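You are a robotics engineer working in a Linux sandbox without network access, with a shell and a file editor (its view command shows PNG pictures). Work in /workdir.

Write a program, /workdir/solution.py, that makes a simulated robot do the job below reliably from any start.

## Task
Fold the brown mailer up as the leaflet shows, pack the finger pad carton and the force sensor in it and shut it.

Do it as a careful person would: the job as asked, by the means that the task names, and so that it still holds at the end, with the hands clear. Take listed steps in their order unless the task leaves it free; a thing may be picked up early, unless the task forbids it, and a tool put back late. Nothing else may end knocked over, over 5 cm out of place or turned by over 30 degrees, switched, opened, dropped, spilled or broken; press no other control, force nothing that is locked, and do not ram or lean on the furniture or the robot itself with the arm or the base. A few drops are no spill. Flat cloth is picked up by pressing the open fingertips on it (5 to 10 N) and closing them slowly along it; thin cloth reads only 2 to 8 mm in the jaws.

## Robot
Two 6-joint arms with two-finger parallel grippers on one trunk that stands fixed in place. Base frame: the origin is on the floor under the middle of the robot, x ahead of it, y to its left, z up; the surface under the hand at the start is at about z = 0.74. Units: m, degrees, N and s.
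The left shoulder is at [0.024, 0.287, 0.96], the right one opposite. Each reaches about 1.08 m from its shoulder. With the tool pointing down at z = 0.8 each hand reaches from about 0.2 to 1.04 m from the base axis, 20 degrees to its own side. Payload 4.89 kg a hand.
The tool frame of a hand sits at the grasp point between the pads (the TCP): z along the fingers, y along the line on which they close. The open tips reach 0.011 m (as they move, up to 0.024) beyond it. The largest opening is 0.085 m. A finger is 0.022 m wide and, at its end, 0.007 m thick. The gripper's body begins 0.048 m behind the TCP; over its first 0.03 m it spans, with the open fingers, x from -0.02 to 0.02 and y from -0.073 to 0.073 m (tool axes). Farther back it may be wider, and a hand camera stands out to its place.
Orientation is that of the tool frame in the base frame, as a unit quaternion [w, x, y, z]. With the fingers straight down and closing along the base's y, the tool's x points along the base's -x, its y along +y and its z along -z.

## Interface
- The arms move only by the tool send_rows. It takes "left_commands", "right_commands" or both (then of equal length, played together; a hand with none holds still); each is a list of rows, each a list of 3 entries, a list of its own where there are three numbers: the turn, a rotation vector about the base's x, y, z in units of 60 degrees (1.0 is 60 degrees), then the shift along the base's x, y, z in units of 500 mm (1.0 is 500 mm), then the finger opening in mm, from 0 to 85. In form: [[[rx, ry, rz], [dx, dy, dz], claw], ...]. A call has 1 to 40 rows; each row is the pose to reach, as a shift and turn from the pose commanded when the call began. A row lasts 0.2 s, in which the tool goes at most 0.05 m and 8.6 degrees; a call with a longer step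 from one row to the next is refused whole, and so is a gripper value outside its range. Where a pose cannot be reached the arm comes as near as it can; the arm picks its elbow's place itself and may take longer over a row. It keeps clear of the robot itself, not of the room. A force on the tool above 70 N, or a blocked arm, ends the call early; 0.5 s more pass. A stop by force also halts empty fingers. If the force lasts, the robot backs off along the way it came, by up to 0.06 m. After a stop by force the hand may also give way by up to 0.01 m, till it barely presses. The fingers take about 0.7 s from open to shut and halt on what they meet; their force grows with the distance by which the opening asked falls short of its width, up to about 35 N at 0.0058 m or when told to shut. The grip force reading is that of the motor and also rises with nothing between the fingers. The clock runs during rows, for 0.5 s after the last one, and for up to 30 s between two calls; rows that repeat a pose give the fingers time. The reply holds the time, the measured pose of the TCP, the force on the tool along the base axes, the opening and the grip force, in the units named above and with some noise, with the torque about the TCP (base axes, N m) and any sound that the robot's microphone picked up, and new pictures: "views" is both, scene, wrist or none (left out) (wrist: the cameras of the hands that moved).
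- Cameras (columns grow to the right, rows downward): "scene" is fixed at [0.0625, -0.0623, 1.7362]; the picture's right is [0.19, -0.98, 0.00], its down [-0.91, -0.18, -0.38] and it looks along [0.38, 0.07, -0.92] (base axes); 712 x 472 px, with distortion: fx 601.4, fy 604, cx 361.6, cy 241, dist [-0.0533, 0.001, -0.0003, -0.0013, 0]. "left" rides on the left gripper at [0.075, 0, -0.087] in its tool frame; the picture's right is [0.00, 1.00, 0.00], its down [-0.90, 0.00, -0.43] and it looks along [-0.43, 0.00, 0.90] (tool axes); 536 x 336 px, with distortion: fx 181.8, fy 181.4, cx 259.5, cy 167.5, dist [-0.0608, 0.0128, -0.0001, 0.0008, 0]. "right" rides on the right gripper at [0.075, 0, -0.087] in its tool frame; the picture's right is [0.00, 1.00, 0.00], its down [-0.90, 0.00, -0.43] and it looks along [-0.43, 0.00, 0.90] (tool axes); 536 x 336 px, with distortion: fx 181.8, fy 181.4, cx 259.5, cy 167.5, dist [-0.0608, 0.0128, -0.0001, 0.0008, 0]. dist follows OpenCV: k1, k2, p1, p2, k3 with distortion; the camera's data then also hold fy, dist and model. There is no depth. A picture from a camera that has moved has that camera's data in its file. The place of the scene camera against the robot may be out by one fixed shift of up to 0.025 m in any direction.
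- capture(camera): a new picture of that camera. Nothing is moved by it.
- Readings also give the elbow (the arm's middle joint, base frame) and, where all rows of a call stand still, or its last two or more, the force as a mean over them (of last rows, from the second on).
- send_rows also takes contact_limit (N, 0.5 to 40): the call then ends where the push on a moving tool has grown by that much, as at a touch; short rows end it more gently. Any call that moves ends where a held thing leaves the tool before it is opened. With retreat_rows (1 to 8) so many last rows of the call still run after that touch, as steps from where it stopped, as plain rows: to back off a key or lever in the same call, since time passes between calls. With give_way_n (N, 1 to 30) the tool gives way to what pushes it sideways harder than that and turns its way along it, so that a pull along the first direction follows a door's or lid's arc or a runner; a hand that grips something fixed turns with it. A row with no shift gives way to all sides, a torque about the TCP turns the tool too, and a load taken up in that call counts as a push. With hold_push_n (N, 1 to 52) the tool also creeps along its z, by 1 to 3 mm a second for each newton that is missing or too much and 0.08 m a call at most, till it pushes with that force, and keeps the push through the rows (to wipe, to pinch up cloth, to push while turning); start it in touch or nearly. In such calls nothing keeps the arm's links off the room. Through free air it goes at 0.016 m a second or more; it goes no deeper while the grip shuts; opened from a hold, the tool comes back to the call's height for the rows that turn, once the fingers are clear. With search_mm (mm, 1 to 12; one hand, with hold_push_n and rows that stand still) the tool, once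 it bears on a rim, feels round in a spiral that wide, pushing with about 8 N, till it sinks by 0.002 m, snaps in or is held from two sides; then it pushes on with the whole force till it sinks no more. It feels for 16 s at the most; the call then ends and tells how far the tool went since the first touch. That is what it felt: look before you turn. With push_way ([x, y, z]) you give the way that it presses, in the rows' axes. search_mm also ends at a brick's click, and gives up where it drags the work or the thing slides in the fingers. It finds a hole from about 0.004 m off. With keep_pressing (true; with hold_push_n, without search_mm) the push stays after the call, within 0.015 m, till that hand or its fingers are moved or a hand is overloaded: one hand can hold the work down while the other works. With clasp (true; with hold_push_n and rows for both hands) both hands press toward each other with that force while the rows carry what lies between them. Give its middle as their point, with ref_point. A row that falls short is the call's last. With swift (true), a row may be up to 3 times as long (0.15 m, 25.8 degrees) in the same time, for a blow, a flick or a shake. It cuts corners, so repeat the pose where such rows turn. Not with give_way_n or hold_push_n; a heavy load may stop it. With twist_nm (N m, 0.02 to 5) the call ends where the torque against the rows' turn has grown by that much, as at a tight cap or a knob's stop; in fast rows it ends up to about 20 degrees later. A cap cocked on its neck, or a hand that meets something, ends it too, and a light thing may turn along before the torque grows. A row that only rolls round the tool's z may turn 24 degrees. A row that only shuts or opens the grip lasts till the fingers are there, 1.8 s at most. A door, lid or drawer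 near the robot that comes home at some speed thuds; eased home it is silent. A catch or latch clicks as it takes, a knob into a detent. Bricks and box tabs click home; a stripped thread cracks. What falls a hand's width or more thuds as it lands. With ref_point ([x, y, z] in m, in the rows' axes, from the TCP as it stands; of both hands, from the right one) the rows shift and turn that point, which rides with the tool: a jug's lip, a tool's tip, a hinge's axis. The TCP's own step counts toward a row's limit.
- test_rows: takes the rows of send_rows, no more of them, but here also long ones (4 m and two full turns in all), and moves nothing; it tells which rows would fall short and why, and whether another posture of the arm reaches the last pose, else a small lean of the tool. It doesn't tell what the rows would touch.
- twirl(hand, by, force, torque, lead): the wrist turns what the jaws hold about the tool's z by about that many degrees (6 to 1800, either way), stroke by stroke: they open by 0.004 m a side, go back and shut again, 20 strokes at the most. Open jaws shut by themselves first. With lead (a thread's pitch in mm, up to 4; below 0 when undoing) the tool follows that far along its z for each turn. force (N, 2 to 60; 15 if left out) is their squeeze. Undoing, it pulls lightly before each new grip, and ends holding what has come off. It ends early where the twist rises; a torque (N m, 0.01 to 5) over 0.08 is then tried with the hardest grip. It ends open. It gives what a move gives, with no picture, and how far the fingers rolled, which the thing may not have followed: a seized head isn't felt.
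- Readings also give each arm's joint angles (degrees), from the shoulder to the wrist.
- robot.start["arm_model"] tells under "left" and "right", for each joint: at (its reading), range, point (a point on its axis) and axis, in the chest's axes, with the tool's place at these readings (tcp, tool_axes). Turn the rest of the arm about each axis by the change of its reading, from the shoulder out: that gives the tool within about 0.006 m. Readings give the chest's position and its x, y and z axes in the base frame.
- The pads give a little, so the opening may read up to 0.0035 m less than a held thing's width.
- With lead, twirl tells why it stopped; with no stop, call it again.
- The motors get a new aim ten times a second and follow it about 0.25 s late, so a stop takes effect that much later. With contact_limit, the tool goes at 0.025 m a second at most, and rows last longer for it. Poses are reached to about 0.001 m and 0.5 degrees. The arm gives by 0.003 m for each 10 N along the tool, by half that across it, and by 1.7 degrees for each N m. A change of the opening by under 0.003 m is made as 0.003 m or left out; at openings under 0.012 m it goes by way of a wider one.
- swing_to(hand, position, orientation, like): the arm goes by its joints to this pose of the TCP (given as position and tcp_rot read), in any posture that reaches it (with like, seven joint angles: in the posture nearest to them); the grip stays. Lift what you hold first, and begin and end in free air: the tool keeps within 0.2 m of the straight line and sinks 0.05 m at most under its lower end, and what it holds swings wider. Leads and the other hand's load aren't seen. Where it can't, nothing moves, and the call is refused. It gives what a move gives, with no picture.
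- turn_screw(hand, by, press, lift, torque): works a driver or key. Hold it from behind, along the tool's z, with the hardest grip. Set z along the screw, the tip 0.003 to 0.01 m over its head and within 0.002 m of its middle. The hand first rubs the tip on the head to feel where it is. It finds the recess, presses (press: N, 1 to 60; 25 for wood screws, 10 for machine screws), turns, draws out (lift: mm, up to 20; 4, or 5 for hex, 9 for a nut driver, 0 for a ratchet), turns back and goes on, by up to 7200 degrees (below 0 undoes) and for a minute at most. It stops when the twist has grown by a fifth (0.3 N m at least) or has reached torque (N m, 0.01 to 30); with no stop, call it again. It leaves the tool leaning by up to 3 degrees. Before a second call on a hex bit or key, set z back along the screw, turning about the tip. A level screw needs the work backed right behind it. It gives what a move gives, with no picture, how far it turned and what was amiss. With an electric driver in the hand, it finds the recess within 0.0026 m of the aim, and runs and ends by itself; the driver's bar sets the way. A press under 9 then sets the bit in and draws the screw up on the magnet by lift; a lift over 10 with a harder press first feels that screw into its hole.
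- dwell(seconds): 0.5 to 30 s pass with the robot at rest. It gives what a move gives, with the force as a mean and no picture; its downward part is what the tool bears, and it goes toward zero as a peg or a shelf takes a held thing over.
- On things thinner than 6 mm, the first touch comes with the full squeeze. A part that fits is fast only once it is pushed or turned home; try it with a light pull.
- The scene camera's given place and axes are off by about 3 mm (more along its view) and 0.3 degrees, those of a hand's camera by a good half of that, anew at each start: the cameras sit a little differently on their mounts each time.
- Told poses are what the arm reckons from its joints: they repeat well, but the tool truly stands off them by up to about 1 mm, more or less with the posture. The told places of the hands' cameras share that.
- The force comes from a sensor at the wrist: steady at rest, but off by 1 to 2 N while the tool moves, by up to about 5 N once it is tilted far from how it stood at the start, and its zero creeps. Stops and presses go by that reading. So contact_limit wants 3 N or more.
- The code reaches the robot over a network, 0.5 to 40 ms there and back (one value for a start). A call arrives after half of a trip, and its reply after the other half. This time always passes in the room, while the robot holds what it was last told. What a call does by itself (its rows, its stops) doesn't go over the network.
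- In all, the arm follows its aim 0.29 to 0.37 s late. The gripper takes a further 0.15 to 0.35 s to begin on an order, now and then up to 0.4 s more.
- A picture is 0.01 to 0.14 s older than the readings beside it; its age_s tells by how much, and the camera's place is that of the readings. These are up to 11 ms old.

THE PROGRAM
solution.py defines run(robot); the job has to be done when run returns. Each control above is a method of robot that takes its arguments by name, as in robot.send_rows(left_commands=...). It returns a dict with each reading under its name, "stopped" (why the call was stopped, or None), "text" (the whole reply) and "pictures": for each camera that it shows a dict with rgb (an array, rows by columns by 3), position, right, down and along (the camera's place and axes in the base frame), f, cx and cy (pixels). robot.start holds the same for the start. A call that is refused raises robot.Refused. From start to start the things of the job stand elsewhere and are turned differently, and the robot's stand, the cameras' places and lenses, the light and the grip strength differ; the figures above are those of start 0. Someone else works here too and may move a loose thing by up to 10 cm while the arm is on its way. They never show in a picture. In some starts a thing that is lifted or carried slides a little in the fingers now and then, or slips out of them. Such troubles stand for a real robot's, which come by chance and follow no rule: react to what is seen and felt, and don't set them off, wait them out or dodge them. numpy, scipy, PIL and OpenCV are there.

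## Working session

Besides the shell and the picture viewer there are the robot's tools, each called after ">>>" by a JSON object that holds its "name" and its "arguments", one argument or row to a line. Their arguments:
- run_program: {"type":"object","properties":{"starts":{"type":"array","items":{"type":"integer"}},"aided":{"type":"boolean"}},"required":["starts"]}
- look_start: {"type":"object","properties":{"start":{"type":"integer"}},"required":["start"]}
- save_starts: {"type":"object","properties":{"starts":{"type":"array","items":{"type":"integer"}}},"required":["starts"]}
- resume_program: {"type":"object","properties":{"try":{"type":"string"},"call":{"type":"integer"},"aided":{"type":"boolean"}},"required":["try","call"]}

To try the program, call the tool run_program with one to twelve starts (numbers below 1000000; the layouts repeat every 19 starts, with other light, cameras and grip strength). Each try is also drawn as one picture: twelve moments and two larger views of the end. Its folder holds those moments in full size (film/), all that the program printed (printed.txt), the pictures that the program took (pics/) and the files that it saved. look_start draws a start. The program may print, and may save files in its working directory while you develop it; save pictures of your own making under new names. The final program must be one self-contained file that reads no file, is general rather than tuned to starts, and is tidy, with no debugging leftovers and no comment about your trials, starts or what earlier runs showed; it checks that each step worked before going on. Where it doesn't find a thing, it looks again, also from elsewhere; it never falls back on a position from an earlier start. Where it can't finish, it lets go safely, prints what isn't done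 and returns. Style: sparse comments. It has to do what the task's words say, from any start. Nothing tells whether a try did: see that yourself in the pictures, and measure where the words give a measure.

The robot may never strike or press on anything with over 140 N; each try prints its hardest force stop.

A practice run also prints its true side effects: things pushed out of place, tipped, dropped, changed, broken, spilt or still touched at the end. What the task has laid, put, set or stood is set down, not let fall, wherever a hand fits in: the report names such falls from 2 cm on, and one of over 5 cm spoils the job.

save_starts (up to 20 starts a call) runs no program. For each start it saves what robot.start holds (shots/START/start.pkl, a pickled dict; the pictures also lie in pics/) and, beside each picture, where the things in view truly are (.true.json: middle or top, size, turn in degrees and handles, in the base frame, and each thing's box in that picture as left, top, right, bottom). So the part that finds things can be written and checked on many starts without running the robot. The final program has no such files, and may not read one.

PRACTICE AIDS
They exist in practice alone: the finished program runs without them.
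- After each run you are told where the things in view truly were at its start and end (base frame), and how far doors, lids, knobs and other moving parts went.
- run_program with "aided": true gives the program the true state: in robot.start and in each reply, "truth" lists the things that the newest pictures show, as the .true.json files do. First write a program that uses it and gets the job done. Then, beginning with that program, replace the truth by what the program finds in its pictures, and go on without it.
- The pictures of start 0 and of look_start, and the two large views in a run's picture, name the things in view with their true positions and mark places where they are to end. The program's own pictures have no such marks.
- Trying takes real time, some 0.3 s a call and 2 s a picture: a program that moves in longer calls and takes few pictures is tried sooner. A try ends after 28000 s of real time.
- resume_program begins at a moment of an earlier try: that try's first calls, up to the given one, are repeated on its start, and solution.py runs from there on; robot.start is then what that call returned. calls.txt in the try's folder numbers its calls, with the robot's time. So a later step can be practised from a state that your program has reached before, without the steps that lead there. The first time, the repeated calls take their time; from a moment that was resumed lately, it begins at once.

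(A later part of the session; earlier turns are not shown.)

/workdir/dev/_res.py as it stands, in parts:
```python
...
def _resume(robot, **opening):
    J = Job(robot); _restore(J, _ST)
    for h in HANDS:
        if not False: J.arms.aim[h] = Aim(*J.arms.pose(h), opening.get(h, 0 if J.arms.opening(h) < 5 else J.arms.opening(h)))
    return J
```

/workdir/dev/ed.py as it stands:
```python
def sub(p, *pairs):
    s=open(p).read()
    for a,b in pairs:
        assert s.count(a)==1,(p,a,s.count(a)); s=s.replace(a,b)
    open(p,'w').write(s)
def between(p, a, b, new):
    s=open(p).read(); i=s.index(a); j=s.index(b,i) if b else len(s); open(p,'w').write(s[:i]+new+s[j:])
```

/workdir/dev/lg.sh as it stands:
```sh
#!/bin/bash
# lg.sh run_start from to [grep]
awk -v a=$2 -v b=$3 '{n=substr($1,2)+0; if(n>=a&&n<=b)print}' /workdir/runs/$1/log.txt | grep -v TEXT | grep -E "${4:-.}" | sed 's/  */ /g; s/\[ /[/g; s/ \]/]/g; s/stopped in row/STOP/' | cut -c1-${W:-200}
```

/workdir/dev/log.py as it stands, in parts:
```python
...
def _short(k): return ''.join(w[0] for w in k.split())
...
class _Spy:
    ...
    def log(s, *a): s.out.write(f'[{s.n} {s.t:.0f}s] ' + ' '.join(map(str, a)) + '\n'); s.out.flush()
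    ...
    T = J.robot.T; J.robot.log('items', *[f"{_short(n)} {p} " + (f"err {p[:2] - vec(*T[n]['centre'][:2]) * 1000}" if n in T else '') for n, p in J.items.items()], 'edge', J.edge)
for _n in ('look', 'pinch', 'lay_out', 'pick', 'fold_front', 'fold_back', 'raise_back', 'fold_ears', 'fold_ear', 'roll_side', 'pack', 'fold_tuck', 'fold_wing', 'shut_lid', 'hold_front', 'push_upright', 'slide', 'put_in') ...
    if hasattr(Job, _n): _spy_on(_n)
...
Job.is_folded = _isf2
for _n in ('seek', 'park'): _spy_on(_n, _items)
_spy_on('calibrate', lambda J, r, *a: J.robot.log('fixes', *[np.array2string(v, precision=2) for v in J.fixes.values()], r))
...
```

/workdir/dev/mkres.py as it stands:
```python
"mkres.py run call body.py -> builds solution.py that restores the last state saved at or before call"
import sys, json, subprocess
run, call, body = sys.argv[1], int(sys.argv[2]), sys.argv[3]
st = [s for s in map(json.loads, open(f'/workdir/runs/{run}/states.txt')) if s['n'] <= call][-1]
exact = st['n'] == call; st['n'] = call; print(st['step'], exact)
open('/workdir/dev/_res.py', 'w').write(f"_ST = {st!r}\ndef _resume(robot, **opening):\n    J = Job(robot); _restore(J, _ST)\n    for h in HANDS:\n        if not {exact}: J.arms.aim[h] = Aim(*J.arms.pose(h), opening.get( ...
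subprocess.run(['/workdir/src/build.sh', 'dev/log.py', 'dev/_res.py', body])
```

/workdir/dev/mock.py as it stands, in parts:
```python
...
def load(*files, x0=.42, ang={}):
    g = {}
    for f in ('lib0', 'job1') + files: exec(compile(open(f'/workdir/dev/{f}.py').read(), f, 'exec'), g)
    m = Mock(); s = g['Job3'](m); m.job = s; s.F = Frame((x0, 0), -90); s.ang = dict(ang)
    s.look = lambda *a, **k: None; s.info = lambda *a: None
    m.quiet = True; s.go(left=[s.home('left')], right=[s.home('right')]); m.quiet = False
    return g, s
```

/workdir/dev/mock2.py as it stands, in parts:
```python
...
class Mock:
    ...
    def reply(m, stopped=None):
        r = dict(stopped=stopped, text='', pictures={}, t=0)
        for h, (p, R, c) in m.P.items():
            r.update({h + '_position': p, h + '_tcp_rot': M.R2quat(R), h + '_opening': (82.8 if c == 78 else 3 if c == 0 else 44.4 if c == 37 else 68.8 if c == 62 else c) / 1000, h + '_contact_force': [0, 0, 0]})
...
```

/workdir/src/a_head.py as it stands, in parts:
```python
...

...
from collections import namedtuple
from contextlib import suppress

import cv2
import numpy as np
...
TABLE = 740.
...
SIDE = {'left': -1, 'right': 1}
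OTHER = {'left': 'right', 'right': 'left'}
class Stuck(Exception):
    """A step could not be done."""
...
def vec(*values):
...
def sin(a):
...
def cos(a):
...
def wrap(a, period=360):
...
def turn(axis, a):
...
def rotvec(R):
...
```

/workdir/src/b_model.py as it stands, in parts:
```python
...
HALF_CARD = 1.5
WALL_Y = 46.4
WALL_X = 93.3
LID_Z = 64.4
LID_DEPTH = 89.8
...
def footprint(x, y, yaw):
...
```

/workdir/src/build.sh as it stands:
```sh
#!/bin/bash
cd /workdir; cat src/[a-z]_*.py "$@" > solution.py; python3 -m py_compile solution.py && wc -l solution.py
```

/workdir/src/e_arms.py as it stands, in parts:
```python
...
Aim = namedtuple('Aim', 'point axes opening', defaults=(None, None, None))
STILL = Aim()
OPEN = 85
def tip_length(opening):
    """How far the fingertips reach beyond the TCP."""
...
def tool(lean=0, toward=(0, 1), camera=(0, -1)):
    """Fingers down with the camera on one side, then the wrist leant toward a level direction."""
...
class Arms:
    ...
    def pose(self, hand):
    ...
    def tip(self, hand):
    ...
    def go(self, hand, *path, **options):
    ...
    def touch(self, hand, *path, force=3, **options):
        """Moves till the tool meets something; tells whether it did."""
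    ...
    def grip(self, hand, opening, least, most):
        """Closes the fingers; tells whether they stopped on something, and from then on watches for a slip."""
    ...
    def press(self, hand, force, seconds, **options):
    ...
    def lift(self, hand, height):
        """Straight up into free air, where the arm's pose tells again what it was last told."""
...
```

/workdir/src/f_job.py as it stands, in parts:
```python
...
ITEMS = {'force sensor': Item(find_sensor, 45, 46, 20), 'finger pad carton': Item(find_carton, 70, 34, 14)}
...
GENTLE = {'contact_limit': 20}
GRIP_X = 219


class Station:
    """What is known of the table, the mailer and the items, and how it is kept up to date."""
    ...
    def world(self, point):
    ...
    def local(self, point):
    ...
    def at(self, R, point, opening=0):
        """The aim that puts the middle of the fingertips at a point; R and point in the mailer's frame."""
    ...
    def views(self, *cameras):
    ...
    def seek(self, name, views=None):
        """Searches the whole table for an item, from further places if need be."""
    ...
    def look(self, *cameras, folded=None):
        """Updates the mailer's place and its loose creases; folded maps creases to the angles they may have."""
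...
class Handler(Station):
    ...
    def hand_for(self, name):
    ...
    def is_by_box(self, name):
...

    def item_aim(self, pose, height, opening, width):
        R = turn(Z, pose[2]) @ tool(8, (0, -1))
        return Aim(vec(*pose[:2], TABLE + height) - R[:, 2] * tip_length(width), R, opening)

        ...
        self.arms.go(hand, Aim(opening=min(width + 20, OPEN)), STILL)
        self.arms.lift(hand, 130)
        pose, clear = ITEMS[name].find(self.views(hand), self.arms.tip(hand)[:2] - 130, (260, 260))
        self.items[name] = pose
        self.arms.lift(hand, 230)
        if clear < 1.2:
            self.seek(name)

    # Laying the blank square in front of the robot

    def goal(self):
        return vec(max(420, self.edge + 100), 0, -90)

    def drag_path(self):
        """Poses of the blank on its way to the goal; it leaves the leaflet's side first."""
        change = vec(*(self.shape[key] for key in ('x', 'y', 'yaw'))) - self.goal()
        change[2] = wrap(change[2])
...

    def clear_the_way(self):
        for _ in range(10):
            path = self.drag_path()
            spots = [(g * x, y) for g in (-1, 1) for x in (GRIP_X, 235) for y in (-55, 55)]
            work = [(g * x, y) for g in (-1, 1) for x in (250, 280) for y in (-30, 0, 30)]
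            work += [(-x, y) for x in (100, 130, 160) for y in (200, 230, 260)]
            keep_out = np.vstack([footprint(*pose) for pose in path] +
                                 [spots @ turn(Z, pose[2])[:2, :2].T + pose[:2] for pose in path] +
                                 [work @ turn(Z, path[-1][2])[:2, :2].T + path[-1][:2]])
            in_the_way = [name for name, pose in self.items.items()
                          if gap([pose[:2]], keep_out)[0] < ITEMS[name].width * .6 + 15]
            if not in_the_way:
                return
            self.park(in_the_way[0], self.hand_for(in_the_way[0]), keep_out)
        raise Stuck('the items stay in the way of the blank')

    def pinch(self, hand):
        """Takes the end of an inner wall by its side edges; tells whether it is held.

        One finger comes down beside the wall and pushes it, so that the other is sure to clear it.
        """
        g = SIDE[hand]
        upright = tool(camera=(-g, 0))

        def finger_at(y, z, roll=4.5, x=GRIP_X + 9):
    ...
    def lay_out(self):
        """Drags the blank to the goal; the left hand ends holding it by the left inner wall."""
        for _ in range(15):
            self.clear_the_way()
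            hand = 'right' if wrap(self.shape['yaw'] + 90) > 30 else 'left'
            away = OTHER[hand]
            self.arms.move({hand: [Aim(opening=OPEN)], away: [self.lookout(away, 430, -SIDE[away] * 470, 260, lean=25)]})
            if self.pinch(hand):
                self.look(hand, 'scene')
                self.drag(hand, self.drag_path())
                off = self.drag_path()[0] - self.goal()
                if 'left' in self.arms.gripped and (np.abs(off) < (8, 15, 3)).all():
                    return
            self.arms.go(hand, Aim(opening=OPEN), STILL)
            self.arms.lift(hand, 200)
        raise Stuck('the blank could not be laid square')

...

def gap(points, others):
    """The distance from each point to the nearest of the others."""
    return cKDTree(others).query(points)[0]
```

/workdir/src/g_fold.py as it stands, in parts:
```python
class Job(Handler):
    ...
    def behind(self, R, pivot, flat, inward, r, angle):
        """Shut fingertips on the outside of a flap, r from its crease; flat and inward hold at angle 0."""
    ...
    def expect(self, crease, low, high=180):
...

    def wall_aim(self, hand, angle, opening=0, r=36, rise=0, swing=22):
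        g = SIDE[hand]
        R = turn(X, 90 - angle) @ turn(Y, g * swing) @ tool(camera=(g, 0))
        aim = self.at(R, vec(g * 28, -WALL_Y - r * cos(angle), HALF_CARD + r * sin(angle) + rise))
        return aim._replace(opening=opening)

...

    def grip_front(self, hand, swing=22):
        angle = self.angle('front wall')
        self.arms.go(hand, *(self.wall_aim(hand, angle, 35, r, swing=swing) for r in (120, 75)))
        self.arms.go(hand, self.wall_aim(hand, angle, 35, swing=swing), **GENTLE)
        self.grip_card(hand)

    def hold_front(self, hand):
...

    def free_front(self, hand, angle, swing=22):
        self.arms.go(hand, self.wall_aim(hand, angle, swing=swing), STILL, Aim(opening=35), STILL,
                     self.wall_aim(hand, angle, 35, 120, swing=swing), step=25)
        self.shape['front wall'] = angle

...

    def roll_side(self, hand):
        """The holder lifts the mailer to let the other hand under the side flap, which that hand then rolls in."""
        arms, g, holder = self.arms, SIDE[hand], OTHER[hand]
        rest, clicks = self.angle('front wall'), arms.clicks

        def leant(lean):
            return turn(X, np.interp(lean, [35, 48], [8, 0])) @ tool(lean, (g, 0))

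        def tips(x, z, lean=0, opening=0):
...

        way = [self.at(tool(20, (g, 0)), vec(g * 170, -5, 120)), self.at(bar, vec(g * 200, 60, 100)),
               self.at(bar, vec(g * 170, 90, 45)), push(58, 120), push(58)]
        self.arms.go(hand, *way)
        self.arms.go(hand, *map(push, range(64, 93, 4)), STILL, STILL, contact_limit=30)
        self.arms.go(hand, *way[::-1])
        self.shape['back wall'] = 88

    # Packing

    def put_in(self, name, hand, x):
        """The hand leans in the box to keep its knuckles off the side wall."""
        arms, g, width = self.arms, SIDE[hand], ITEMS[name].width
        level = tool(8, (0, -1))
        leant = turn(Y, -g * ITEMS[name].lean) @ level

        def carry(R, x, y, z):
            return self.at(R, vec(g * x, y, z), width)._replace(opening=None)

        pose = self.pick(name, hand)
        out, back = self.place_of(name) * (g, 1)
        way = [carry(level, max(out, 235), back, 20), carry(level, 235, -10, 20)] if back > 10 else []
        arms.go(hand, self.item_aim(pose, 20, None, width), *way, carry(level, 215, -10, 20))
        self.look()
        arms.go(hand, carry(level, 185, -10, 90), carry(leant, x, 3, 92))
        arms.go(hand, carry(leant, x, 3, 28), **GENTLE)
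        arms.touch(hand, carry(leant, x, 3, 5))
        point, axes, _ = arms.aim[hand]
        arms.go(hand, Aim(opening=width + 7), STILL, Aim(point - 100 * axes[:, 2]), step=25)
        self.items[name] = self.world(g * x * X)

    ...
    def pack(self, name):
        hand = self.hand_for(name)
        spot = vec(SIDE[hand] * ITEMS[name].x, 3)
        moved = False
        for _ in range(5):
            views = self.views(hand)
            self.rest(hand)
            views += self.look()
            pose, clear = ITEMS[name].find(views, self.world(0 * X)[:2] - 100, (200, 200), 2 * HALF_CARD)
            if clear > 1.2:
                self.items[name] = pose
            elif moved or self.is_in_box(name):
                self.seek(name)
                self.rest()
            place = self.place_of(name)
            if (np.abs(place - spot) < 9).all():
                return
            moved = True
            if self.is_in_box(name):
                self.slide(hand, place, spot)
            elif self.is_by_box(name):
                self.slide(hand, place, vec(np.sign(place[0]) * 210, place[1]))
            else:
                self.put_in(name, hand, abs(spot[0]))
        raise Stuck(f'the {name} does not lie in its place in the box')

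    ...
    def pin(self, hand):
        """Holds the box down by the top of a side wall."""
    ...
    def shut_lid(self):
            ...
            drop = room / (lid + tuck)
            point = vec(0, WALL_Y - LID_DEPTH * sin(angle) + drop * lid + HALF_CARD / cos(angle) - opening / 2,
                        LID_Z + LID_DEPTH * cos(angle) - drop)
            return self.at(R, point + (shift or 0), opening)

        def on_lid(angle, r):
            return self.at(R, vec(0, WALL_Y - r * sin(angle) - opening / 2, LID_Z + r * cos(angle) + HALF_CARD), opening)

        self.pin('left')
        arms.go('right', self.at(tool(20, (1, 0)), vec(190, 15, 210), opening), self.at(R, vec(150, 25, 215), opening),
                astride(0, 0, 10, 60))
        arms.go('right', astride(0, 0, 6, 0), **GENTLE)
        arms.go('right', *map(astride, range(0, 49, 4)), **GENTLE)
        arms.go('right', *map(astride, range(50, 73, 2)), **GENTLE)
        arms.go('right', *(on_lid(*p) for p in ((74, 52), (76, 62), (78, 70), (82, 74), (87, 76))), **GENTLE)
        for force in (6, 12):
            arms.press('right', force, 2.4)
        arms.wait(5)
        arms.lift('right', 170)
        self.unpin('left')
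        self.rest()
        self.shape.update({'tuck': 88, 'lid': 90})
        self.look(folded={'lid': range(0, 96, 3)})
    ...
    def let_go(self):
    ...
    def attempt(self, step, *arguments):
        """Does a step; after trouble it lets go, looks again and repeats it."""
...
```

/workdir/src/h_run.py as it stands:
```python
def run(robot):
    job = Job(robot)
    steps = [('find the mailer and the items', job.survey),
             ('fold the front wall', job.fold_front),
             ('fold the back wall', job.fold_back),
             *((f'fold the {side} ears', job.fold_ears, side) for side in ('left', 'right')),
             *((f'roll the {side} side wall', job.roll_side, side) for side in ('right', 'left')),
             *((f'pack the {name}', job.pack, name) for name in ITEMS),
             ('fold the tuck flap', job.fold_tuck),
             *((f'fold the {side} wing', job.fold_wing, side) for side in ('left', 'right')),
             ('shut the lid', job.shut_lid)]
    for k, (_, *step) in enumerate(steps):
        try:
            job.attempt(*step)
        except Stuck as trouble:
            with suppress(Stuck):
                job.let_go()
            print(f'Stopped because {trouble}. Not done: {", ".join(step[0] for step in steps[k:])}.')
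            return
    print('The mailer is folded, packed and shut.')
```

```bash
cd /workdir && cp -r src src_044 && cat > /tmp/e.py <<'E'
exec(open('/workdir/dev/ed.py').read())
F='/workdir/src/f_job.py'; G='/workdir/src/g_fold.py'
between(F, "    def item_aim(self", "    # Laying the blank square", '''    def grasp(self, name, hand):
        """Tool axes and width of the grip: the carton by its ends, but leaning away where the arm is cramped."""
        x, y, yaw = self.items[name]
        width = ITEMS[name].width
        if not is_cramped(x, y):
            return turn(Z, wrap(yaw + 90, 180) - 90 if width > ITEM_DEPTH else -90) @ tool(8, (0, -1)), width
        away = np.degrees(np.arctan2(y + SIDE[hand] * ARM_Y, x)) - 90
        if width > ITEM_DEPTH:
            width = width if abs(wrap(yaw - away, 180)) < 45 else ITEM_DEPTH
            away += wrap(yaw - away, 90)
        return turn(Z, away) @ tool(-25, (0, -1)), width

    def pick(self, name, hand):
        """Grips an item on the table; gives a function for the aim that holds it at a place and height."""
        height = 110
        for _ in range(8):
            if self.is_by_box(name):
                raise Stuck(f'the {name} lies too near the box to be gripped')
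            R, width = self.grasp(name, hand)
            place, opening = self.items[name][:2], min(width + 25, OPEN)

            def holding(place, height, opening=None):
                low = 11 * abs(R[2, 0]) - 1.5
                return Aim(vec(*place, TABLE + height + low) - R[:, 2] * tip_length(width), R, opening)

            self.arms.go(hand, holding(place, height, opening), STILL)
            seen, clear = ITEMS[name].find(self.views(hand), place - 130, (260, 260))
            if clear < 1.2:
                self.arms.lift(hand, 260)
                self.seek(name)
                height = 110
                continue
            self.items[name], planned = seen, R
            R, seen_width = self.grasp(name, hand)
            if np.linalg.norm(seen[:2] - place) > 12 or np.linalg.norm(rotvec(R @ planned.T)) > 20 or seen_width != width:
                continue
            if height > 40:
                height = 40
                continue
            self.arms.go(hand, holding(seen[:2], 26))
            if not self.arms.touch(hand, holding(seen[:2], 5), force=6):
                if self.arms.grip(hand, width - 8, width - 4.5, width + 2.5):
                    return holding
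                self.arms.go(hand, Aim(opening=opening))
            self.arms.lift(hand, 110)
            height = 110
        raise Stuck(f'the {name} could not be picked up')

    def keep_out(self):
        """Points that the blank and the hands at work on it pass over."""
        path = self.drag_path()
        grips = [(g * x, y) for g in (-1, 1) for x in (GRIP_X, 235) for y in (-55, 55)]
        work = [(g * x, y) for g in (-1, 1) for x in (250, 280) for y in (-30, 0, 30)]
        work += [(-x, y) for x in (100, 130, 160) for y in (200, 230, 260)]
        return np.vstack([footprint(*pose) for pose in path] +
                         [grips @ turn(Z, pose[2])[:2, :2].T + pose[:2] for pose in path] +
                         [work @ turn(Z, path[-1][2])[:2, :2].T + path[-1][:2]])

    def put_aside(self, name, hand, holding):
        """Sets the gripped item down at the nearest clear spot on its hand's side."""
        place = self.items[name][:2]
        x, y = np.meshgrid(np.arange(0, 900, 10), np.arange(-800, 800, 10), indexing='ij')
        clear = cv2.erode(cv2.morphologyEx(self.free_table, cv2.MORPH_CLOSE, np.ones((3, 3))), np.ones((9, 9))) > .5
        usable = clear | (np.hypot(x - place[0], y - place[1]) < 90)
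        usable &= (x > max(self.edge + 70, 405)) & (x < self.goal()[0] + 190) & (SIDE[hand] * y < 0)
        spots = np.column_stack([x[usable], y[usable]])
        others = [pose[:2] for other, pose in self.items.items() if other != name]
        spots = spots[(gap(spots, self.keep_out()) > ITEMS[name].width * .6 + 35) & (gap(spots, others) > 130)]
        if not len(spots):
            raise Stuck(f'there is no room to put the {name} aside')
        spot = spots[gap(spots, [place]).argmin()]
        opening = min(self.arms.opening(hand) + 20, OPEN)
        with suppress(Slipped):
            self.arms.go(hand, holding(place, 18), holding(spot, 18), step=20)
            self.arms.touch(hand, holding(spot, 4))
        self.arms.go(hand, Aim(opening=opening), STILL)
        self.arms.lift(hand, 130)
        self.items[name], clear = ITEMS[name].find(self.views(hand), self.arms.tip(hand)[:2] - 130, (260, 260))
        self.arms.lift(hand, 230)
        if clear < 1.2:
            self.seek(name)

''')
between(F, "    def clear_the_way(self):", "    def pinch(self", '''    def clear_the_way(self):
        for _ in range(10):
            in_the_way = [name for name, pose in self.items.items()
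                          if gap([pose[:2]], self.keep_out())[0] < ITEMS[name].width * .6 + 15]
            if not in_the_way:
                return
            name, hand = in_the_way[0], self.hand_for(in_the_way[0])
            self.put_aside(name, hand, self.pick(name, hand))
        raise Stuck('the items stay in the way of the blank')

''')
sub(F, ("GRIP_X = 219\n", "GRIP_X = 219\nITEM_DEPTH = 45\nARM_Y = 410\n"),
 ("            hand = 'right' if wrap(self.shape['yaw'] + 90) > 30 else 'left'\n",
  "            askew = wrap(self.shape['yaw'] + 90) > 30 or is_cramped(*self.world(-GRIP_X * X)[:2])\n            hand = 'right' if askew else 'left'\n"),
 ("def gap(points, others):", '''def is_cramped(x, y):
    """Close in front of a shoulder the arm cannot fold far enough to point straight down."""
    return np.hypot(x, abs(y) - ARM_Y) < 390


def gap(points, others):'''))
sub(G, ("def wall_aim(self, hand, angle, opening=0, r=36, rise=0, swing=22):", "def wall_aim(self, hand, angle, opening=0, r=36, rise=0, swing=22, x=28):"),
 ("vec(g * 28, -WALL_Y", "vec(g * x, -WALL_Y"),
 ('''    def grip_front(self, hand, swing=22):
        angle = self.angle('front wall')
        self.arms.go(hand, *(self.wall_aim(hand, angle, 35, r, swing=swing) for r in (120, 75)))
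        self.arms.go(hand, self.wall_aim(hand, angle, 35, swing=swing), **GENTLE)
''', '''    def grip_front(self, hand, **where):
        angle = self.angle('front wall')
        self.arms.go(hand, *(self.wall_aim(hand, angle, 35, r, **where) for r in (120, 75)))
        self.arms.go(hand, self.wall_aim(hand, angle, 35, **where), **GENTLE)
'''),
 ('''    def free_front(self, hand, angle, swing=22):
        self.arms.go(hand, self.wall_aim(hand, angle, swing=swing), STILL, Aim(opening=35), STILL,
                     self.wall_aim(hand, angle, 35, 120, swing=swing), step=25)
''', '''    def free_front(self, hand, angle, **where):
        self.arms.go(hand, self.wall_aim(hand, angle, **where), STILL, Aim(opening=35), STILL,
                     self.wall_aim(hand, angle, 35, 120, **where), step=25)
'''),
 ('''        pose = self.pick(name, hand)
        out, back''', '''        holding = self.pick(name, hand)
        if is_cramped(*self.items[name][:2]):
            return self.put_aside(name, hand, holding)
        out, back'''),
 ("self.item_aim(pose, 20, None, width)", "holding(self.items[name][:2], 20)"),
 ("        for _ in range(5):\n            views = self.views(hand)", "        for _ in range(6):\n            views = self.views(hand)"))
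between(G, "    def roll_side(self", "    # Packing", '''    def side_axes(self, hand, lean):
        """The wrist also leans forward a little, clear of the lid."""
        return turn(X, np.interp(lean, [35, 48], [8, 0])) @ tool(lean, (SIDE[hand], 0))

    def side_aim(self, hand, x, z, lean=0, opening=0):
        return self.at(self.side_axes(hand, lean), vec(SIDE[hand] * x, 0, z), opening)

    def astride(self, hand, inner, outer, z):
        return self.side_aim(hand, (inner + outer) / 2, z, 0, outer - inner)

    def roll_over(self, hand):
        """The holder lifts the mailer to let the other hand under the side flap, which that hand then rolls in."""
        arms, g, holder = self.arms, SIDE[hand], OTHER[hand]
        rest, tips = self.angle('front wall'), partial(self.side_aim, hand)

        def raising(angle):
            return self.behind(self.side_axes(hand, np.interp(angle, [50, 90], [48, 35])), vec(g * WALL_X, 0, HALF_CARD),
                               g * X, Z, np.interp(angle, [14, 60], [115, 105]), angle)

        def rolling(angle):
            return self.behind(self.side_axes(hand, np.interp(angle, [0, 80], [35, 0])),
                               vec(g * (WALL_X - angle / 40), 0, LID_Z), Z, -g * X, 42, angle)

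        arms.go(hand, tips(260, 70, 54), tips(250, 11, 54))
        self.grip_front(holder)
        arms.go(holder, self.wall_aim(holder, rest, rise=50), step=15)
        arms.go(hand, tips(211, 11, 54), **GENTLE)
        arms.go(holder, self.wall_aim(holder, rest, rise=10), self.wall_aim(holder, 88), step=15)
        arms.go(hand, tips(205, 20, 52), tips(200, 32, 50), tips(194, 44, 48), tips(186, 57, 48),
                *map(raising, range(38, 91, 6)), **GENTLE)
        arms.go(hand, *map(rolling, range(0, 89, 8)), **GENTLE)
        self.shape.update({f'{hand} {crease}': 90 for crease in ('outer wall', 'wall top', 'inner wall')})
        arms.go(hand, *(self.astride(hand, 49, 49 + opening, 69) for opening in (15, 30, 45, 60)))
        arms.go(hand, *(self.astride(hand, *pads) for pads in ((49, 109, 60), (50, 107, 50), (53, 106, 40))), step=5)

    def roll_again(self, hand):
        """Gathers a wall that has sprung open: one finger stands it up, then the other folds the inner wall down."""
        def gather(angle, lean, opening=70, back=0):
            x = WALL_X + 42 * cos(angle) + 2 - opening / 2 * cos(lean) + back * sin(lean)
            return self.side_aim(hand, x, 42 * sin(angle) + opening / 2 * sin(lean) + back * cos(lean), lean, opening)

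        start = max(self.angle(f'{hand} outer wall') - 10, 25)
        self.hold_front(OTHER[hand])
        self.arms.go(hand, gather(start, 45, back=80))
        self.arms.go(hand, *(gather(angle, 40) for angle in np.linspace(start, 90, 8)),
                     gather(90, 25, 60), gather(90, 12, 52), gather(90, 0, 48), self.astride(hand, 53, 97, 38), **GENTLE)

    def press_top(self, hand):
        """Bears on the inner edge of a wall top."""
        self.arms.go(hand, self.side_aim(hand, 86, 88, -5))
        self.arms.go(hand, self.side_aim(hand, 86, 73, -5), **GENTLE)
        self.arms.press(hand, 25, 2.6)
        self.arms.lift(hand, 130)

    def latch(self, hand):
        """Pinches the double wall and rubs it down till its tab clicks into the base; tells whether it did."""
        arms, clicks, astride = self.arms, self.arms.clicks, partial(self.astride, hand)
        arms.go(hand, astride(58, 102, 32), astride(64, 100, 26), step=5)
        for inner, outer in ((72, 97), (78, 96)):
            arms.go(hand, astride(inner, outer, 26), STILL, STILL)
        for squeeze in (7, 4, 0):
            for opening in (13, squeeze):
                arms.go(hand, self.side_aim(hand, 90, 26, 0, opening), STILL, STILL)
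            arms.touch(hand, self.side_aim(hand, 90, 7, 0, squeeze), force=38)
            arms.go(hand, Aim(opening=20), STILL, STILL, astride(78, 98, 26))
            if arms.clicks > clicks:
                break
        arms.go(hand, astride(75, 105, 30), STILL, astride(75, 105, 88))
        self.press_top(hand)
        return arms.clicks > clicks

    def roll_side(self, hand):
        wall = f'{hand} outer wall'
        stood = self.angle(wall) > 85
        self.loose[wall] = 5
        if self.angle(f'{hand} inner wall'):
            self.roll_again(hand)
        else:
            self.roll_over(hand)
        clicked = self.latch(hand)
        self.free_front(OTHER[hand], 88)
        self.rest()
        self.look(folded={wall: range(0, 91, 5)})
        self.expect(wall, 85)
        if not clicked and not stood:
            raise Stuck(f'the tab of the {hand} wall did not click home')
        del self.loose[wall]

    def stand_back(self):
        """Pushes the back wall upright till its ear slips under the right wall top, which then holds it."""
        bar = tool(62, (1, .35), (-1, -.35))

        def push(angle, x=75):
            return self.behind(bar, vec(x, WALL_Y, HALF_CARD), Y, Z, 46, angle)

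        start = min(self.angle('back wall'), 70) - 10
        way = [self.at(bar, vec(200, 60, 100)), self.at(bar, vec(170, 90, 45)), push(start, 120), push(start)]
        self.grip_front('left', x=-50)
        self.arms.go('right', *way)
        self.arms.touch('right', *map(push, np.linspace(start + 5, 104, 12)), force=25)
        self.arms.go('right', *way[::-1])
        self.free_front('left', 88, x=-50)
        self.rest()
        self.press_top('right')
        self.rest()
        self.look(folded={'back wall': range(50, 96, 3)})
        self.expect('back wall', 85)

''')
sub(G, ('''        self.pin('left')
        arms.go('right', self.at(tool(20, (1, 0)), vec(190, 15, 210), opening), self.at(R, vec(150, 25, 215), opening),
                astride(0, 0, 10, 60))
        arms.go('right', astride(0, 0, 6, 0), **GENTLE)
        arms.go('right', *map(astride, range(0, 49, 4)), **GENTLE)
        arms.go('right', *map(astride, range(50, 73, 2)), **GENTLE)
''', '''        def over_tuck(height):
            y = WALL_Y - LID_DEPTH * sin(start) - 36 * sin(min(start + self.angle('tuck'), 90)) + opening / 2
            return self.at(R, vec(0, y, LID_Z + LID_DEPTH * cos(start) + height), opening)

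        start = np.clip(self.angle('lid'), 0, 66)
        self.pin('left')
        arms.go('right', self.at(tool(20, (1, 0)), vec(190, 15, 215), opening), self.at(R, vec(150, 35, 220), opening),
                over_tuck(62))
        arms.go('right', over_tuck(10), astride(start, 0, 6, 0), **GENTLE)
        arms.go('right', *(astride(a) for a in (*range(0, 49, 4), *range(50, 73, 2)) if a > start - 3), **GENTLE)
'''))
sub('/workdir/src/a_head.py', ("from contextlib import suppress\n", "from contextlib import suppress\nfrom functools import partial\n"))
sub('/workdir/src/h_run.py', ("             *((f'roll the {side} side wall', job.roll_side, side) for side in ('right', 'left')),\n",
 "             ('roll the right side wall', job.roll_side, 'right'),\n             ('stand the back wall upright', job.stand_back),\n             ('roll the left side wall', job.roll_side, 'left'),\n"),
 ("print(f'Stopped because {trouble}. Not done:", "print(f'Gave up: {trouble}. Not done:"))
sub('/workdir/dev/log.py', ("'push_upright', ", "'stand_back', 'roll_again', 'latch', 'press_top', "), ("('seek', 'park')", "('seek', 'put_aside')"))
E
python3 /tmp/e.py && cat > dev/x.py <<'E'
def run(robot):
    J = _resume(robot)
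    try:
        J.attempt(J.roll_side, 'left')
    except Stuck as e: print('stuck', e)
E
python3 dev/mkres.py 044_start1 298 dev/x.py; cat src/d_items.py | head -60
```

```text
1491 solution.py
roll_side left True
# ---------------------------------------------------------------- the two items

ITEM_HEIGHT = 18
HOLE_RING = 15.3
CARTON = vec(70, 45)
STRIPE = 13.5


def find_sensor(views, corner, size, floor=0):
    """The ring of six holes on the sensor's top: its x, y and yaw, and how clear it is."""
    step = 1. if max(size) < 300 else 2.
    total = 0
    for view in views:
        plan = view.plan(view.rgb[..., 1], corner, size, floor + ITEM_HEIGHT, step)
        level = np.log(cv2.GaussianBlur(plan, (0, 0), 1.2 / step) + .05)
        disc = cv2.getStructuringElement(cv2.MORPH_ELLIPSE, (int(5 / step) * 2 + 1,) * 2)
        top = cv2.morphologyEx(level, cv2.MORPH_CLOSE, disc)
        dark = np.minimum(top - level, .4) * (top > -.9)
        grey = view.plan(1 - view.brown, corner, size, floor + ITEM_HEIGHT, step)
        scores = []
        for phase in range(0, 60, 6):
            ring = np.array([shifted(dark, HOLE_RING / step * vec(cos(a), sin(a)))
                             for a in range(phase, phase + 360, 30)])
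            scores.append(ring[::2].mean(0) - ring[::2].std(0) - ring[1::2].mean(0) - ring[1::2].std(0))
        total = total + np.maximum(np.max(scores, 0) - .01, 0) * cv2.blur(grey, (int(20 / step),) * 2)
    _, clear, _, (column, row) = cv2.minMaxLoc(cv2.GaussianBlur(total, (0, 0), 1 / step))
    return vec(*(corner + vec(row, column) * step), 0), clear / .025


def shifted(image, by):
    move = np.array([[1, 0, -by[1]], [0, 1, -by[0]]])
    return cv2.warpAffine(image, move, image.shape[::-1])


def find_carton(views, corner, size, floor=0):
    """The carton by its orange stripe and its edges: its x, y and yaw, and how clear it is."""
    z, step = floor + ITEM_HEIGHT, 2.
    best = (vec(0, 0, 0), 0)
    for view in views:
        orange = orangeness(view)
        plan = view.plan(orange, corner, size, z, step)
        _, weight, _, (column, row) = cv2.minMaxLoc(cv2.GaussianBlur(plan, (0, 0), 8 / step))
        if weight < .15:
            continue
        middle = corner + vec(row, column) * step
        dx, dy, yaw = np.meshgrid(np.arange(-48, 49, 4), np.arange(-48, 49, 4), np.arange(0, 360, 10))
        poses = np.stack([middle[0] + dx, middle[1] + dy, yaw], -1).reshape(-1, 3)
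        scores = carton_match(view, orange, poses, z, 4)
        for pose in poses[np.argsort(-scores)[:12]]:
            for fine in (2, 2, 1, 1, .5, .25):
                near = pose + np.mgrid[-1:2, -1:2, -1:2].reshape(3, -1).T * vec(1, 1, 2) * fine
                scores = carton_match(view, orange, near, z, max(fine, 1.5))
                pose = near[scores.argmax()]
            if scores.max() > best[1]:
                best = (pose, scores.max())
    return best


def orangeness(view):
    r, g, _ = np.moveaxis(view.rgb + .03, 2, 0)
```

>>> {"name": "resume_program", "arguments": {
  "try": "044_start1",
  "call": 298,
  "aided": true
}}

```text
start 1: the program ran to its end; ended at 572 s after 7 calls; force stops 0; side effects: none; picture: runs/048_start1/film.png
truly, at the start (base frame, m): brown mailer middle [0.435, 0.168, 0.741], turned -53.0 degrees; finger pad carton middle [0.466, -0.112, 0.749], turned 170.0 degrees; brown mailer inside top [0.438, 0.17, 0.743], turned -53.0 degrees; force sensor middle [0.541, 0.466, 0.749], turned -179.0 degrees; brown mailer left lid wing middle [0.495, 0.343, 0.741], turned to 0.0 degrees (shut 90.0, open 0.0); brown mailer left back ear middle [0.43, 0.302, 0.741], turned to 0.0 degrees (shut 90.0, open 0.0); brown mailer right inner wall middle [0.55, 0.012, 0.741], turned to -0.0 degrees (shut 90.0, open 0.0); brown mailer right wall top middle [0.53, 0.039, 0.741], turned to -0.0 degrees (shut 90.0, open 0.0); brown mailer right outer wall middle [0.509, 0.067, 0.741], turned to -0.0 degrees (shut 90.0, open 0.0); brown mailer left inner wall middle [0.319, 0.323, 0.741], turned to -0.0 degrees (shut 90.0, open 0.0); brown mailer left wall top middle [0.339, 0.296, 0.741], turned to -0.0 degrees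 (shut 90.0, open 0.0); brown mailer left outer wall middle [0.36, 0.268, 0.741], turned to -0.0 degrees (shut 90.0, open 0.0); brown mailer lid middle [0.559, 0.26, 0.741], turned to -0.0 degrees (shut 90.0, open 0.0); brown mailer right front ear middle [0.439, 0.034, 0.741], turned to -0.0 degrees (shut 90.0, open 0.0); brown mailer tuck flap middle [0.617, 0.303, 0.741], turned to -0.0 degrees (shut 90.0, open 0.0); brown mailer right back ear middle [0.562, 0.125, 0.741], turned to 0.0 degrees (shut 90.0, open 0.0)
truly, at the end (base frame, m): brown mailer middle [0.469, 0.042, 0.742], turned -85.0 degrees; finger pad carton middle [0.58, -0.219, 0.749], turned 90.0 degrees; brown mailer inside top [0.473, 0.043, 0.743], turned -85.0 degrees; force sensor middle [0.541, 0.466, 0.749], turned -179.0 degrees; brown mailer left inner wall middle [0.453, 0.235, 0.742], turned to -0.2 degrees (shut 90.0, open 0.0); brown mailer left wall top middle [0.456, 0.202, 0.742], turned to -0.5 degrees (shut 90.0, open 0.0); brown mailer left front ear middle [0.394, 0.131, 0.771], turned to 76.4 degrees (shut 90.0, open 0.0); brown mailer left outer wall middle [0.459, 0.167, 0.742], turned to 0.4 degrees (shut 90.0, open 0.0); brown mailer left back ear middle [0.536, 0.158, 0.742], turned to 0.2 degrees (shut 90.0, open 0.0); brown mailer right inner wall middle [0.485, -0.151, 0.742], turned to 0.5 degrees (shut 90.0, open 0.0); brown mailer front wall middle [0.394, 0.036, 0.753], turned to 21.5 degrees (shut 90.0, open 0.0); brown mailer right wall top middle [0.482, -0.117, 0.742], turned to -0.5 degrees (shut 90.0, open 0.0); brown mailer left lid wing middle [0.613, 0.159, 0.742], turned to 0.0 degrees (shut 90.0, open 0.0); brown mailer right front ear middle [0.404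, -0.074, 0.753], turned to 0.6 degrees (shut 90.0, open 0.0); brown mailer right outer wall middle [0.479, -0.082, 0.742], turned to 0.1 degrees (shut 90.0, open 0.0); brown mailer back wall middle [0.547, 0.049, 0.742], turned to -0.2 degrees (shut 90.0, open 0.0)
truly, parts that move: brown mailer left lid wing turns from 90 (shut) to 0 (open) degrees: 0 at the start, 0 to 0.1 on the way, 0 at the end; brown mailer left back ear turns from 90 (shut) to 0 (open) degrees: 0 at the start, 0 to 0.2 on the way, 0.2 at the end; brown mailer right inner wall turns from 90 (shut) to 0 (open) degrees: -0 at the start, -0.4 to 1.3 on the way, 0.5 at the end; brown mailer right wall top turns from 90 (shut) to 0 (open) degrees: -0 at the start, -1.1 to 0.8 on the way, -0.5 at the end; brown mailer right outer wall turns from 90 (shut) to 0 (open) degrees: -0 at the start, -0.9 to 1.9 on the way, 0.1 at the end; brown mailer left inner wall turns from 90 (shut) to 0 (open) degrees: -0 at the start, -5.9 to 2.8 on the way, -0.2 at the end; brown mailer left wall top turns from 90 (shut) to 0 (open) degrees: -0 at the start, -5.5 to 2.3 on the way, -0.5 at the end; brown mailer left outer wall turns from 90 (shut) to 0 (open) degrees: -0 at the start, -4 to 4.5 on the way, 0.4 at the end
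[300] STUCK hold_front right stopped in row 1 (right hand): the force on the tool changed by as much as was asked; the commanded 
[300] STUCK roll_again left stopped in row 1 (right hand): the force on the tool changed by as much as was asked; the commanded 
[300] STUCK roll_side left stopped in row 1 (right hand): the force on the tool changed by as much as was asked; the commanded 
[305] STUCK look  the mailer was not seen where it should be
stuck the mailer was not seen where it should be
```

```bash
cd /workdir; grep -n "> roll_side" runs/044_start7/log.txt | head -2; cat > dev/x.py <<'E'
def run(robot):
    J = _resume(robot)
    try:
        J.loose['right outer wall'] = 5
        J.roll_over('right')
        J.arms.go('right', J.astride('right', 58, 102, 32), J.astride('right', 64, 100, 26), step=5)
        J.let_go()
        J.look(folded={crease: range(0, 96, 5) for crease in J.loose})
        J.attempt(J.roll_side, 'right')
        J.attempt(J.stand_back)
        J.attempt(J.roll_side, 'left')
    except Stuck as e: print('stuck', e)
E
python3 dev/mkres.py 044_start7 128 dev/x.py
```

```text
134:[128 285s] > roll_side right
164:[158 354s] > roll_side left
1498 solution.py
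roll_side right True
```

>>> {"name": "resume_program", "arguments": {
  "try": "044_start7",
  "call": 128,
  "aided": true
}}

```text
start 7: the program ran to its end; ended at 503 s after 108 calls; force stops 0; side effects: none; picture: runs/049_start7/film.png
truly, at the start (base frame, m): brown mailer middle [0.472, 0.091, 0.741], turned -96.0 degrees; finger pad carton middle [0.645, -0.217, 0.749], turned 154.0 degrees; brown mailer inside top [0.476, 0.091, 0.743], turned -96.0 degrees; force sensor middle [0.596, 0.273, 0.749], turned 17.0 degrees; brown mailer right inner wall middle [0.451, -0.102, 0.741], turned to -0.0 degrees (shut 90.0, open 0.0); brown mailer right wall top middle [0.454, -0.068, 0.741], turned to -0.0 degrees (shut 90.0, open 0.0); brown mailer right back ear middle [0.536, -0.027, 0.741], turned to 0.0 degrees (shut 90.0, open 0.0); brown mailer right outer wall middle [0.458, -0.033, 0.741], turned to -0.0 degrees (shut 90.0, open 0.0); brown mailer right lid wing middle [0.613, -0.03, 0.741], turned to 0.0 degrees (shut 90.0, open 0.0); brown mailer left inner wall middle [0.493, 0.284, 0.741], turned to -0.0 degrees (shut 90.0, open 0.0); brown mailer left wall top middle [0.489, 0.25, 0.741], turned to -0.0 degrees (shut 90.0, open 0.0); brown mailer right front ear middle [0.384, -0.01, 0.741], turned to -0.0 degrees (shut 90.0, open 0.0); brown mailer left back ear middle [0.56, 0.192, 0.741], turned to 0.0 degrees (shut 90.0, open 0.0); brown mailer left outer wall middle [0.485, 0.215, 0.741], turned to -0.0 degrees (shut 90.0, open 0.0); brown mailer left lid wing middle [0.636, 0.178, 0.741], turned to 0.0 degrees (shut 90.0, open 0.0); pen pot middle [0.848, 0.63, 0.789], turned -90.0 degrees
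truly, at the end (base frame, m): brown mailer middle [0.411, 0.007, 0.741], turned -88.0 degrees; finger pad carton middle [0.645, -0.217, 0.749], turned 154.0 degrees; brown mailer inside top [0.415, 0.007, 0.743], turned -88.0 degrees; force sensor middle [0.596, 0.273, 0.749], turned 17.0 degrees; brown mailer left lid wing middle [0.453, 0.113, 0.849], turned to 0.9 degrees (shut 90.0, open 0.0); brown mailer right lid wing middle [0.459, -0.096, 0.849], turned to 0.6 degrees (shut 90.0, open 0.0); brown mailer left wall top middle [0.408, 0.097, 0.804], turned to 94.8 degrees (shut 90.0, open 0.0); brown mailer right wall top middle [0.413, -0.083, 0.805], turned to 87.3 degrees (shut 90.0, open 0.0); brown mailer left outer wall middle [0.408, 0.101, 0.773], turned to 89.6 degrees (shut 90.0, open 0.0); brown mailer right outer wall middle [0.413, -0.086, 0.773], turned to 89.6 degrees (shut 90.0, open 0.0); brown mailer right inner wall middle [0.413, -0.079, 0.774], turned to 92.1 degrees (shut 90.0, open 0.0); brown mailer left inner wall middle [0.408, 0.093, 0.773], turned to 84.5 degrees (shut 90.0, open 0.0); brown mailer tuck flap middle [0.455, 0.008, 0.922], turned to 1.1 degrees (shut 90.0, open 0.0); brown mailer lid middle [0.456, 0.008, 0.849], turned to 0.4 degrees (shut 90.0, open 0.0); brown mailer front wall middle [0.364, 0.006, 0.773], turned to 89.2 degrees (shut 90.0, open 0.0); brown mailer back wall middle [0.457, 0.008, 0.773], turned to 90.4 degrees (shut 90.0, open 0.0)
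truly, parts that move: brown mailer right inner wall turns from 90 (shut) to 0 (open) degrees: -0 at the start, -0 to 110.1 on the way, 92.1 at the end; brown mailer right wall top turns from 90 (shut) to 0 (open) degrees: -0 at the start, -1.4 to 95.1 on the way, 87.3 at the end; brown mailer right back ear turns from 90 (shut) to 0 (open) degrees: 0 at the start, -4.7 to 145.8 on the way, 89.4 at the end; brown mailer right outer wall turns from 90 (shut) to 0 (open) degrees: -0 at the start, -0.5 to 90.4 on the way, 89.6 at the end; brown mailer right lid wing turns from 90 (shut) to 0 (open) degrees: 0 at the start, 0 to 0.8 on the way, 0.6 at the end; brown mailer left inner wall turns from 90 (shut) to 0 (open) degrees: -0 at the start, -5.3 to 104.9 on the way, 84.5 at the end; brown mailer left wall top turns from 90 (shut) to 0 (open) degrees: -0 at the start, -4.9 to 94.8 on the way, 94.8 at the end; brown mailer right front ear turns from 90 (shut) to 0 (open) degrees: -0 at the start, -5.9 to 156.8 on the way, 89.4 at the end
[187] STUCK stand_back  the back wall stands at 76 degrees
```

```bash
cd /workdir && cat > dev/lh.sh <<'E'
#!/bin/bash
# lh.sh run_start from to [grep] : compact log
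W=900 /workdir/dev/lg.sh "$@" | sed -E 's/look.*\| ERR/look ERR/; s/STOP ([0-9]+) .*(heard: [a-z]*)/STOP\1 \2/; s/STOP ([0-9]+) \(.*/STOP\1/; s/ [0-9]+s\]/]/; s/ s [0-9]+ l / l /; s/([0-9])\.[0-9]( |\])/\1\2/g' | cut -c1-${W:-190}
E
chmod +x dev/lh.sh; dev/lh.sh 049_start7 138 207 "look|latch|roll_again|press_top|stand_back|STUCK"
```

```text
[148] look ERR [-0 0 0] z-0 t0 lbe=84 lfe=91 rbe=83 rfe=89 riw=31 row=48 rwt=45.7
[148] > roll_again right
[153] roll_again 1126 l [-28. -47 37] o2 F[-1. 0. 0.] r [161 0. 105] o70 F[2 -3 1] 
[154] roll_again 1127 l [-28. -47 37] o2 F[-1 1 1] r [74 -0 38] o43 F[0 0 1] 
[154] > latch right
[155] latch 1140 l [-27 -47 37] o2 F[-1 0 1] r [81 0 26] o36 F[0 1 0] 
[156] latch 1142 l [-27 -47 37] o2 F[-0 -0 0] r [83 0 26] o25 F[0 0 0] 
[157] latch 1142 l [-28. -47 37] o2 F[-0 0 0] r [86 0 25] o19 F[0 0 0.] 
[158] latch 1145 l [-27 -47 37] o2 F[-0 0 0.] r [89. -0. 26.] o14 F[0 1 -0] 
[159] latch 1145 l [-28 -47 37] o2 F[-1 2 0] r [90 0 26] o9 F[0 -2 0] 
[160] latch 1146 l [-28 -47 37] o2 F[-0 2. 0.] r [90 1. 13] o9 F[0 -3 15.] heard: click
[161] latch 1147 l [-28 -47 37] o2 F[-0 0 0] r [88. -0 25] o19 F[0 0 -0] 
[162] latch 1150 l [-28. -47 37] o2 F[-0 0 0] r [89 0 87] o29 F[0 0 -0] 
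[162] > press_top right
[163] press_top 1132 l [-28. -47 37] o2 F[-0 0 0.] r [85 -0 88] o0 F[0 0 -0] 
[164] press_top 1133 l [-28. -47 37] o2 F[-0 0 0] r [85 -0. 73] o0 F[0 0 -0] 
[165] press_top 1134 l [-26 -47 37] o2 F[1 -4 0] r [82 0 59.] o0 F[-4 7 24] 
[166] press_top 1135 l [-28 -47 37] o2 F[-0 0 0] r [86. -0. 95] o0 F[-0 0 -1] 
[171] look ERR [-0 0 0] z0 t0 lbe=84 lfe=90 rbe=89 rfe=89 riw=84 row=89 rwt=95.0
[171] > stand_back 
[175] stand_back 1181 l [50. -47 37] o2 F[-0 0 0] r [74 81 34.] o0 F[2 -3 1] 
[176] stand_back 1182 l [50 -55 38] o3 F[-3 0 1] r [77 59 50] o0 F[6. -2 -1.] STOP12
[177] stand_back 1183 l [49 -54 36] o2 F[-0 0 1] r [199 59 99] o0 F[3. -3 1] 
[179] > press_top right
[180] press_top 1132 l [-240 -17 174] o0 F[-0 0 0.] r [85 -0 87] o0 F[0. 0 0] 
[181] press_top 1133 l [-240 -17 174] o0 F[-0 0 -0] r [85 -0 72] o0 F[0 0 0] 
[182] press_top 1134 l [-240 -17 174] o0 F[-0 0 0] r [85 -0 57] o0 F[-3 0. 26] 
[183] press_top 1135 l [-240 -17 174] o0 F[-0 0 0] r [86 -0 97.] o0 F[0 1 -1] 
[187] look ERR [-1 0 0] z-0 t0 lbe=84 lfe=90 rbe=89 riw=95 row=89 rwt=84.2
[187] STUCK stand_back: the back wall stands at 76 degrees [419 -10 -89] fw=87 bw=75 l=-0 t=-0 lfe=85 lbe=85 rfe=85 rbe=85 row=89 rwt=90 riw=90 | ERR [-1 0 0] z-0 t0 lbe=84 lfe=90 rbe=89 riw
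[191] look ERR [-1 0 0] z-0 t0 lbe=84 lfe=90 rbe=89 riw=95 row=89 rwt=84.2
[191] > stand_back 
[195] stand_back 1181 l [49 -55 36] o2 F[-0 0. 0] r [75. 80 34] o0 F[3 -4 1] 
[196] stand_back 1182 l [49 -55 36] o3 F[-3. 1 0] r [75 44 48] o0 F[5 -3 2] 
[197] stand_back 1183 l [49 -55 36] o2 F[-0 0 0] r [200 60 100] o0 F[2 -3 1] 
[199] > press_top right
[200] press_top 1132 l [-240 -17 174] o0 F[-0 0 -0] r [85 0. 88] o0 F[0 0 0] 
[201] press_top 1133 l [-240 -17 174] o0 F[-0 0 -0] r [85 0 73] o0 F[0 0 0] 
[202] press_top 1134 l [-240 -18 174] o0 F[-0 0 -0] r [84 0 60] o0 F[-2 -1. 26] 
[203] press_top 1135 l [-240. -17 174] o0 F[-0 0 -0] r [86 -0 96] o0 F[0 0 -0] 
[207] look ERR [-1 0 0] z-0 t0 lbe=84 lfe=90 rbe=89 riw=92 row=89 rwt=87.3
```

```bash
cd /workdir && for s in 0 1 2 7 8 14; do echo -n "$s: "; awk '/> fold_ears/{f=1} /> pack/{f=0} f' runs/044_start$s/log.txt | grep -E "\] look  " | head -4 | sed -E 's/.*\] look +\[[^]]*\] fw=[0-9.]* (bw=[0-9.]*).*/\1/' | tr '\n' ' '; echo; done; dev/lh.sh 049_start7 208 240 "look|latch 1146|press_top 1134|STUCK"; python3 - <<'E'
import json,glob
f=sorted(glob.glob('/workdir/shots/7/pics/*scene.true.json'))[0]
T=json.load(open(f)); T=T if isinstance(T,list) else T.get('things',T)
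for t in T:
    if 'ear' in t['name'] or 'top' in t['name']: print({k:v for k,v in t.items() if k in('name','size')})
E
```

```text
0: bw=71.0 bw=70.7 bw=88.0 bw=88.9 
1: bw=67.4 bw=68.0 bw=76.2 bw=90.1 
2: bw=69.3 bw=71.4 bw=87.8 bw=88.7 
7: bw=69.2 bw=68.1 bw=87.7 bw=88.9 
8: bw=69.1 bw=72.5 bw=87.7 bw=88.9 
14: bw=69.0 bw=69.4 bw=76.1 bw=88.8 
[225] latch 1146 l [-89 0 11] o9 F[0 0 12] r [27 -47 37] o3 F[1 -0 0.] heard: click
[230] press_top 1134 l [-83 0 64] o0 F[-0 -4. 24] r [27 -47 37] o3 F[2 0 0] 
[236] look ERR [-1 0 0] z-0 t0 bw=90 fw=89 lbe=89 lfe=89 liw=84 low=89 lwt=94 riw=92 row=89 rwt=87.3
{'name': 'brown mailer right wall top'}
{'name': 'brown mailer right back ear'}
{'name': 'brown mailer left wall top'}
{'name': 'brown mailer right front ear'}
{'name': 'brown mailer left back ear'}
```

```bash
cd /workdir && cat > dev/x.py <<'E'
def tr(J, tag, hand='right'):
    J.views('scene', 'left', 'right'); T = J.robot.T
    print(tag, J.local(J.arms.tip(hand)).round(1), (turn(Z, -J.shape['yaw']) @ vec(*J.arms.reply[hand + '_contact_force'])).round(1), ' '.join(f"{_short(k[13:])}={t['now']}" for k, t in sorted(T.items()) if _short(k[13:]) in ('bw', 'rwt', 'riw', 'row', 'fw')), J.local(vec(*T['brown mailer']['centre']) * 1000).round(1) if 'brown mailer' in T else '')
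def run(robot):
    J = _resume(robot); A = J.arms; self = J
    try:
        tr(J, 'latched')
        A.lift('right', 130)
        J.free_front('left', 88); J.rest()
        bar = tool(62, (1, .35), (-1, -.35))
        def push(angle, x=75):
            return self.behind(bar, vec(x, WALL_Y, HALF_CARD), Y, Z, 46, angle)
        start = 60
        way = [self.at(bar, vec(200, 60, 100)), self.at(bar, vec(170, 90, 45)), push(start, 120), push(start)]
        self.grip_front('left', x=-50)
        self.arms.go('right', *way)
        for a in range(76, 105, 4):
            A.go('right', push(a), STILL, STILL); tr(J, f'push {a}')
            if J.robot.T.get('brown mailer back wall', {}).get('now', 0) > 88: break
        self.arms.go('right', *way[::-1]); tr(J, 'back')
        self.free_front('left', 88, x=-50); self.rest()
        R = tool(-4, (1, 0), (1, 0))
        A.go('right', J.at(R, vec(150, 0, 120)), J.at(R, vec(86, 0, 100)), J.at(R, vec(86, 0, 72)))
        for z in (68, 66, 64, 62, 60, 58, 56):
            A.go('right', J.at(R, vec(86, 0, z)), STILL, STILL); tr(J, f'press {z}')
    except Stuck as e: print('stuck', e)
E
python3 dev/mkres.py 049_start7 162 dev/x.py
```

```text
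1512 solution.py
press_top right True
```

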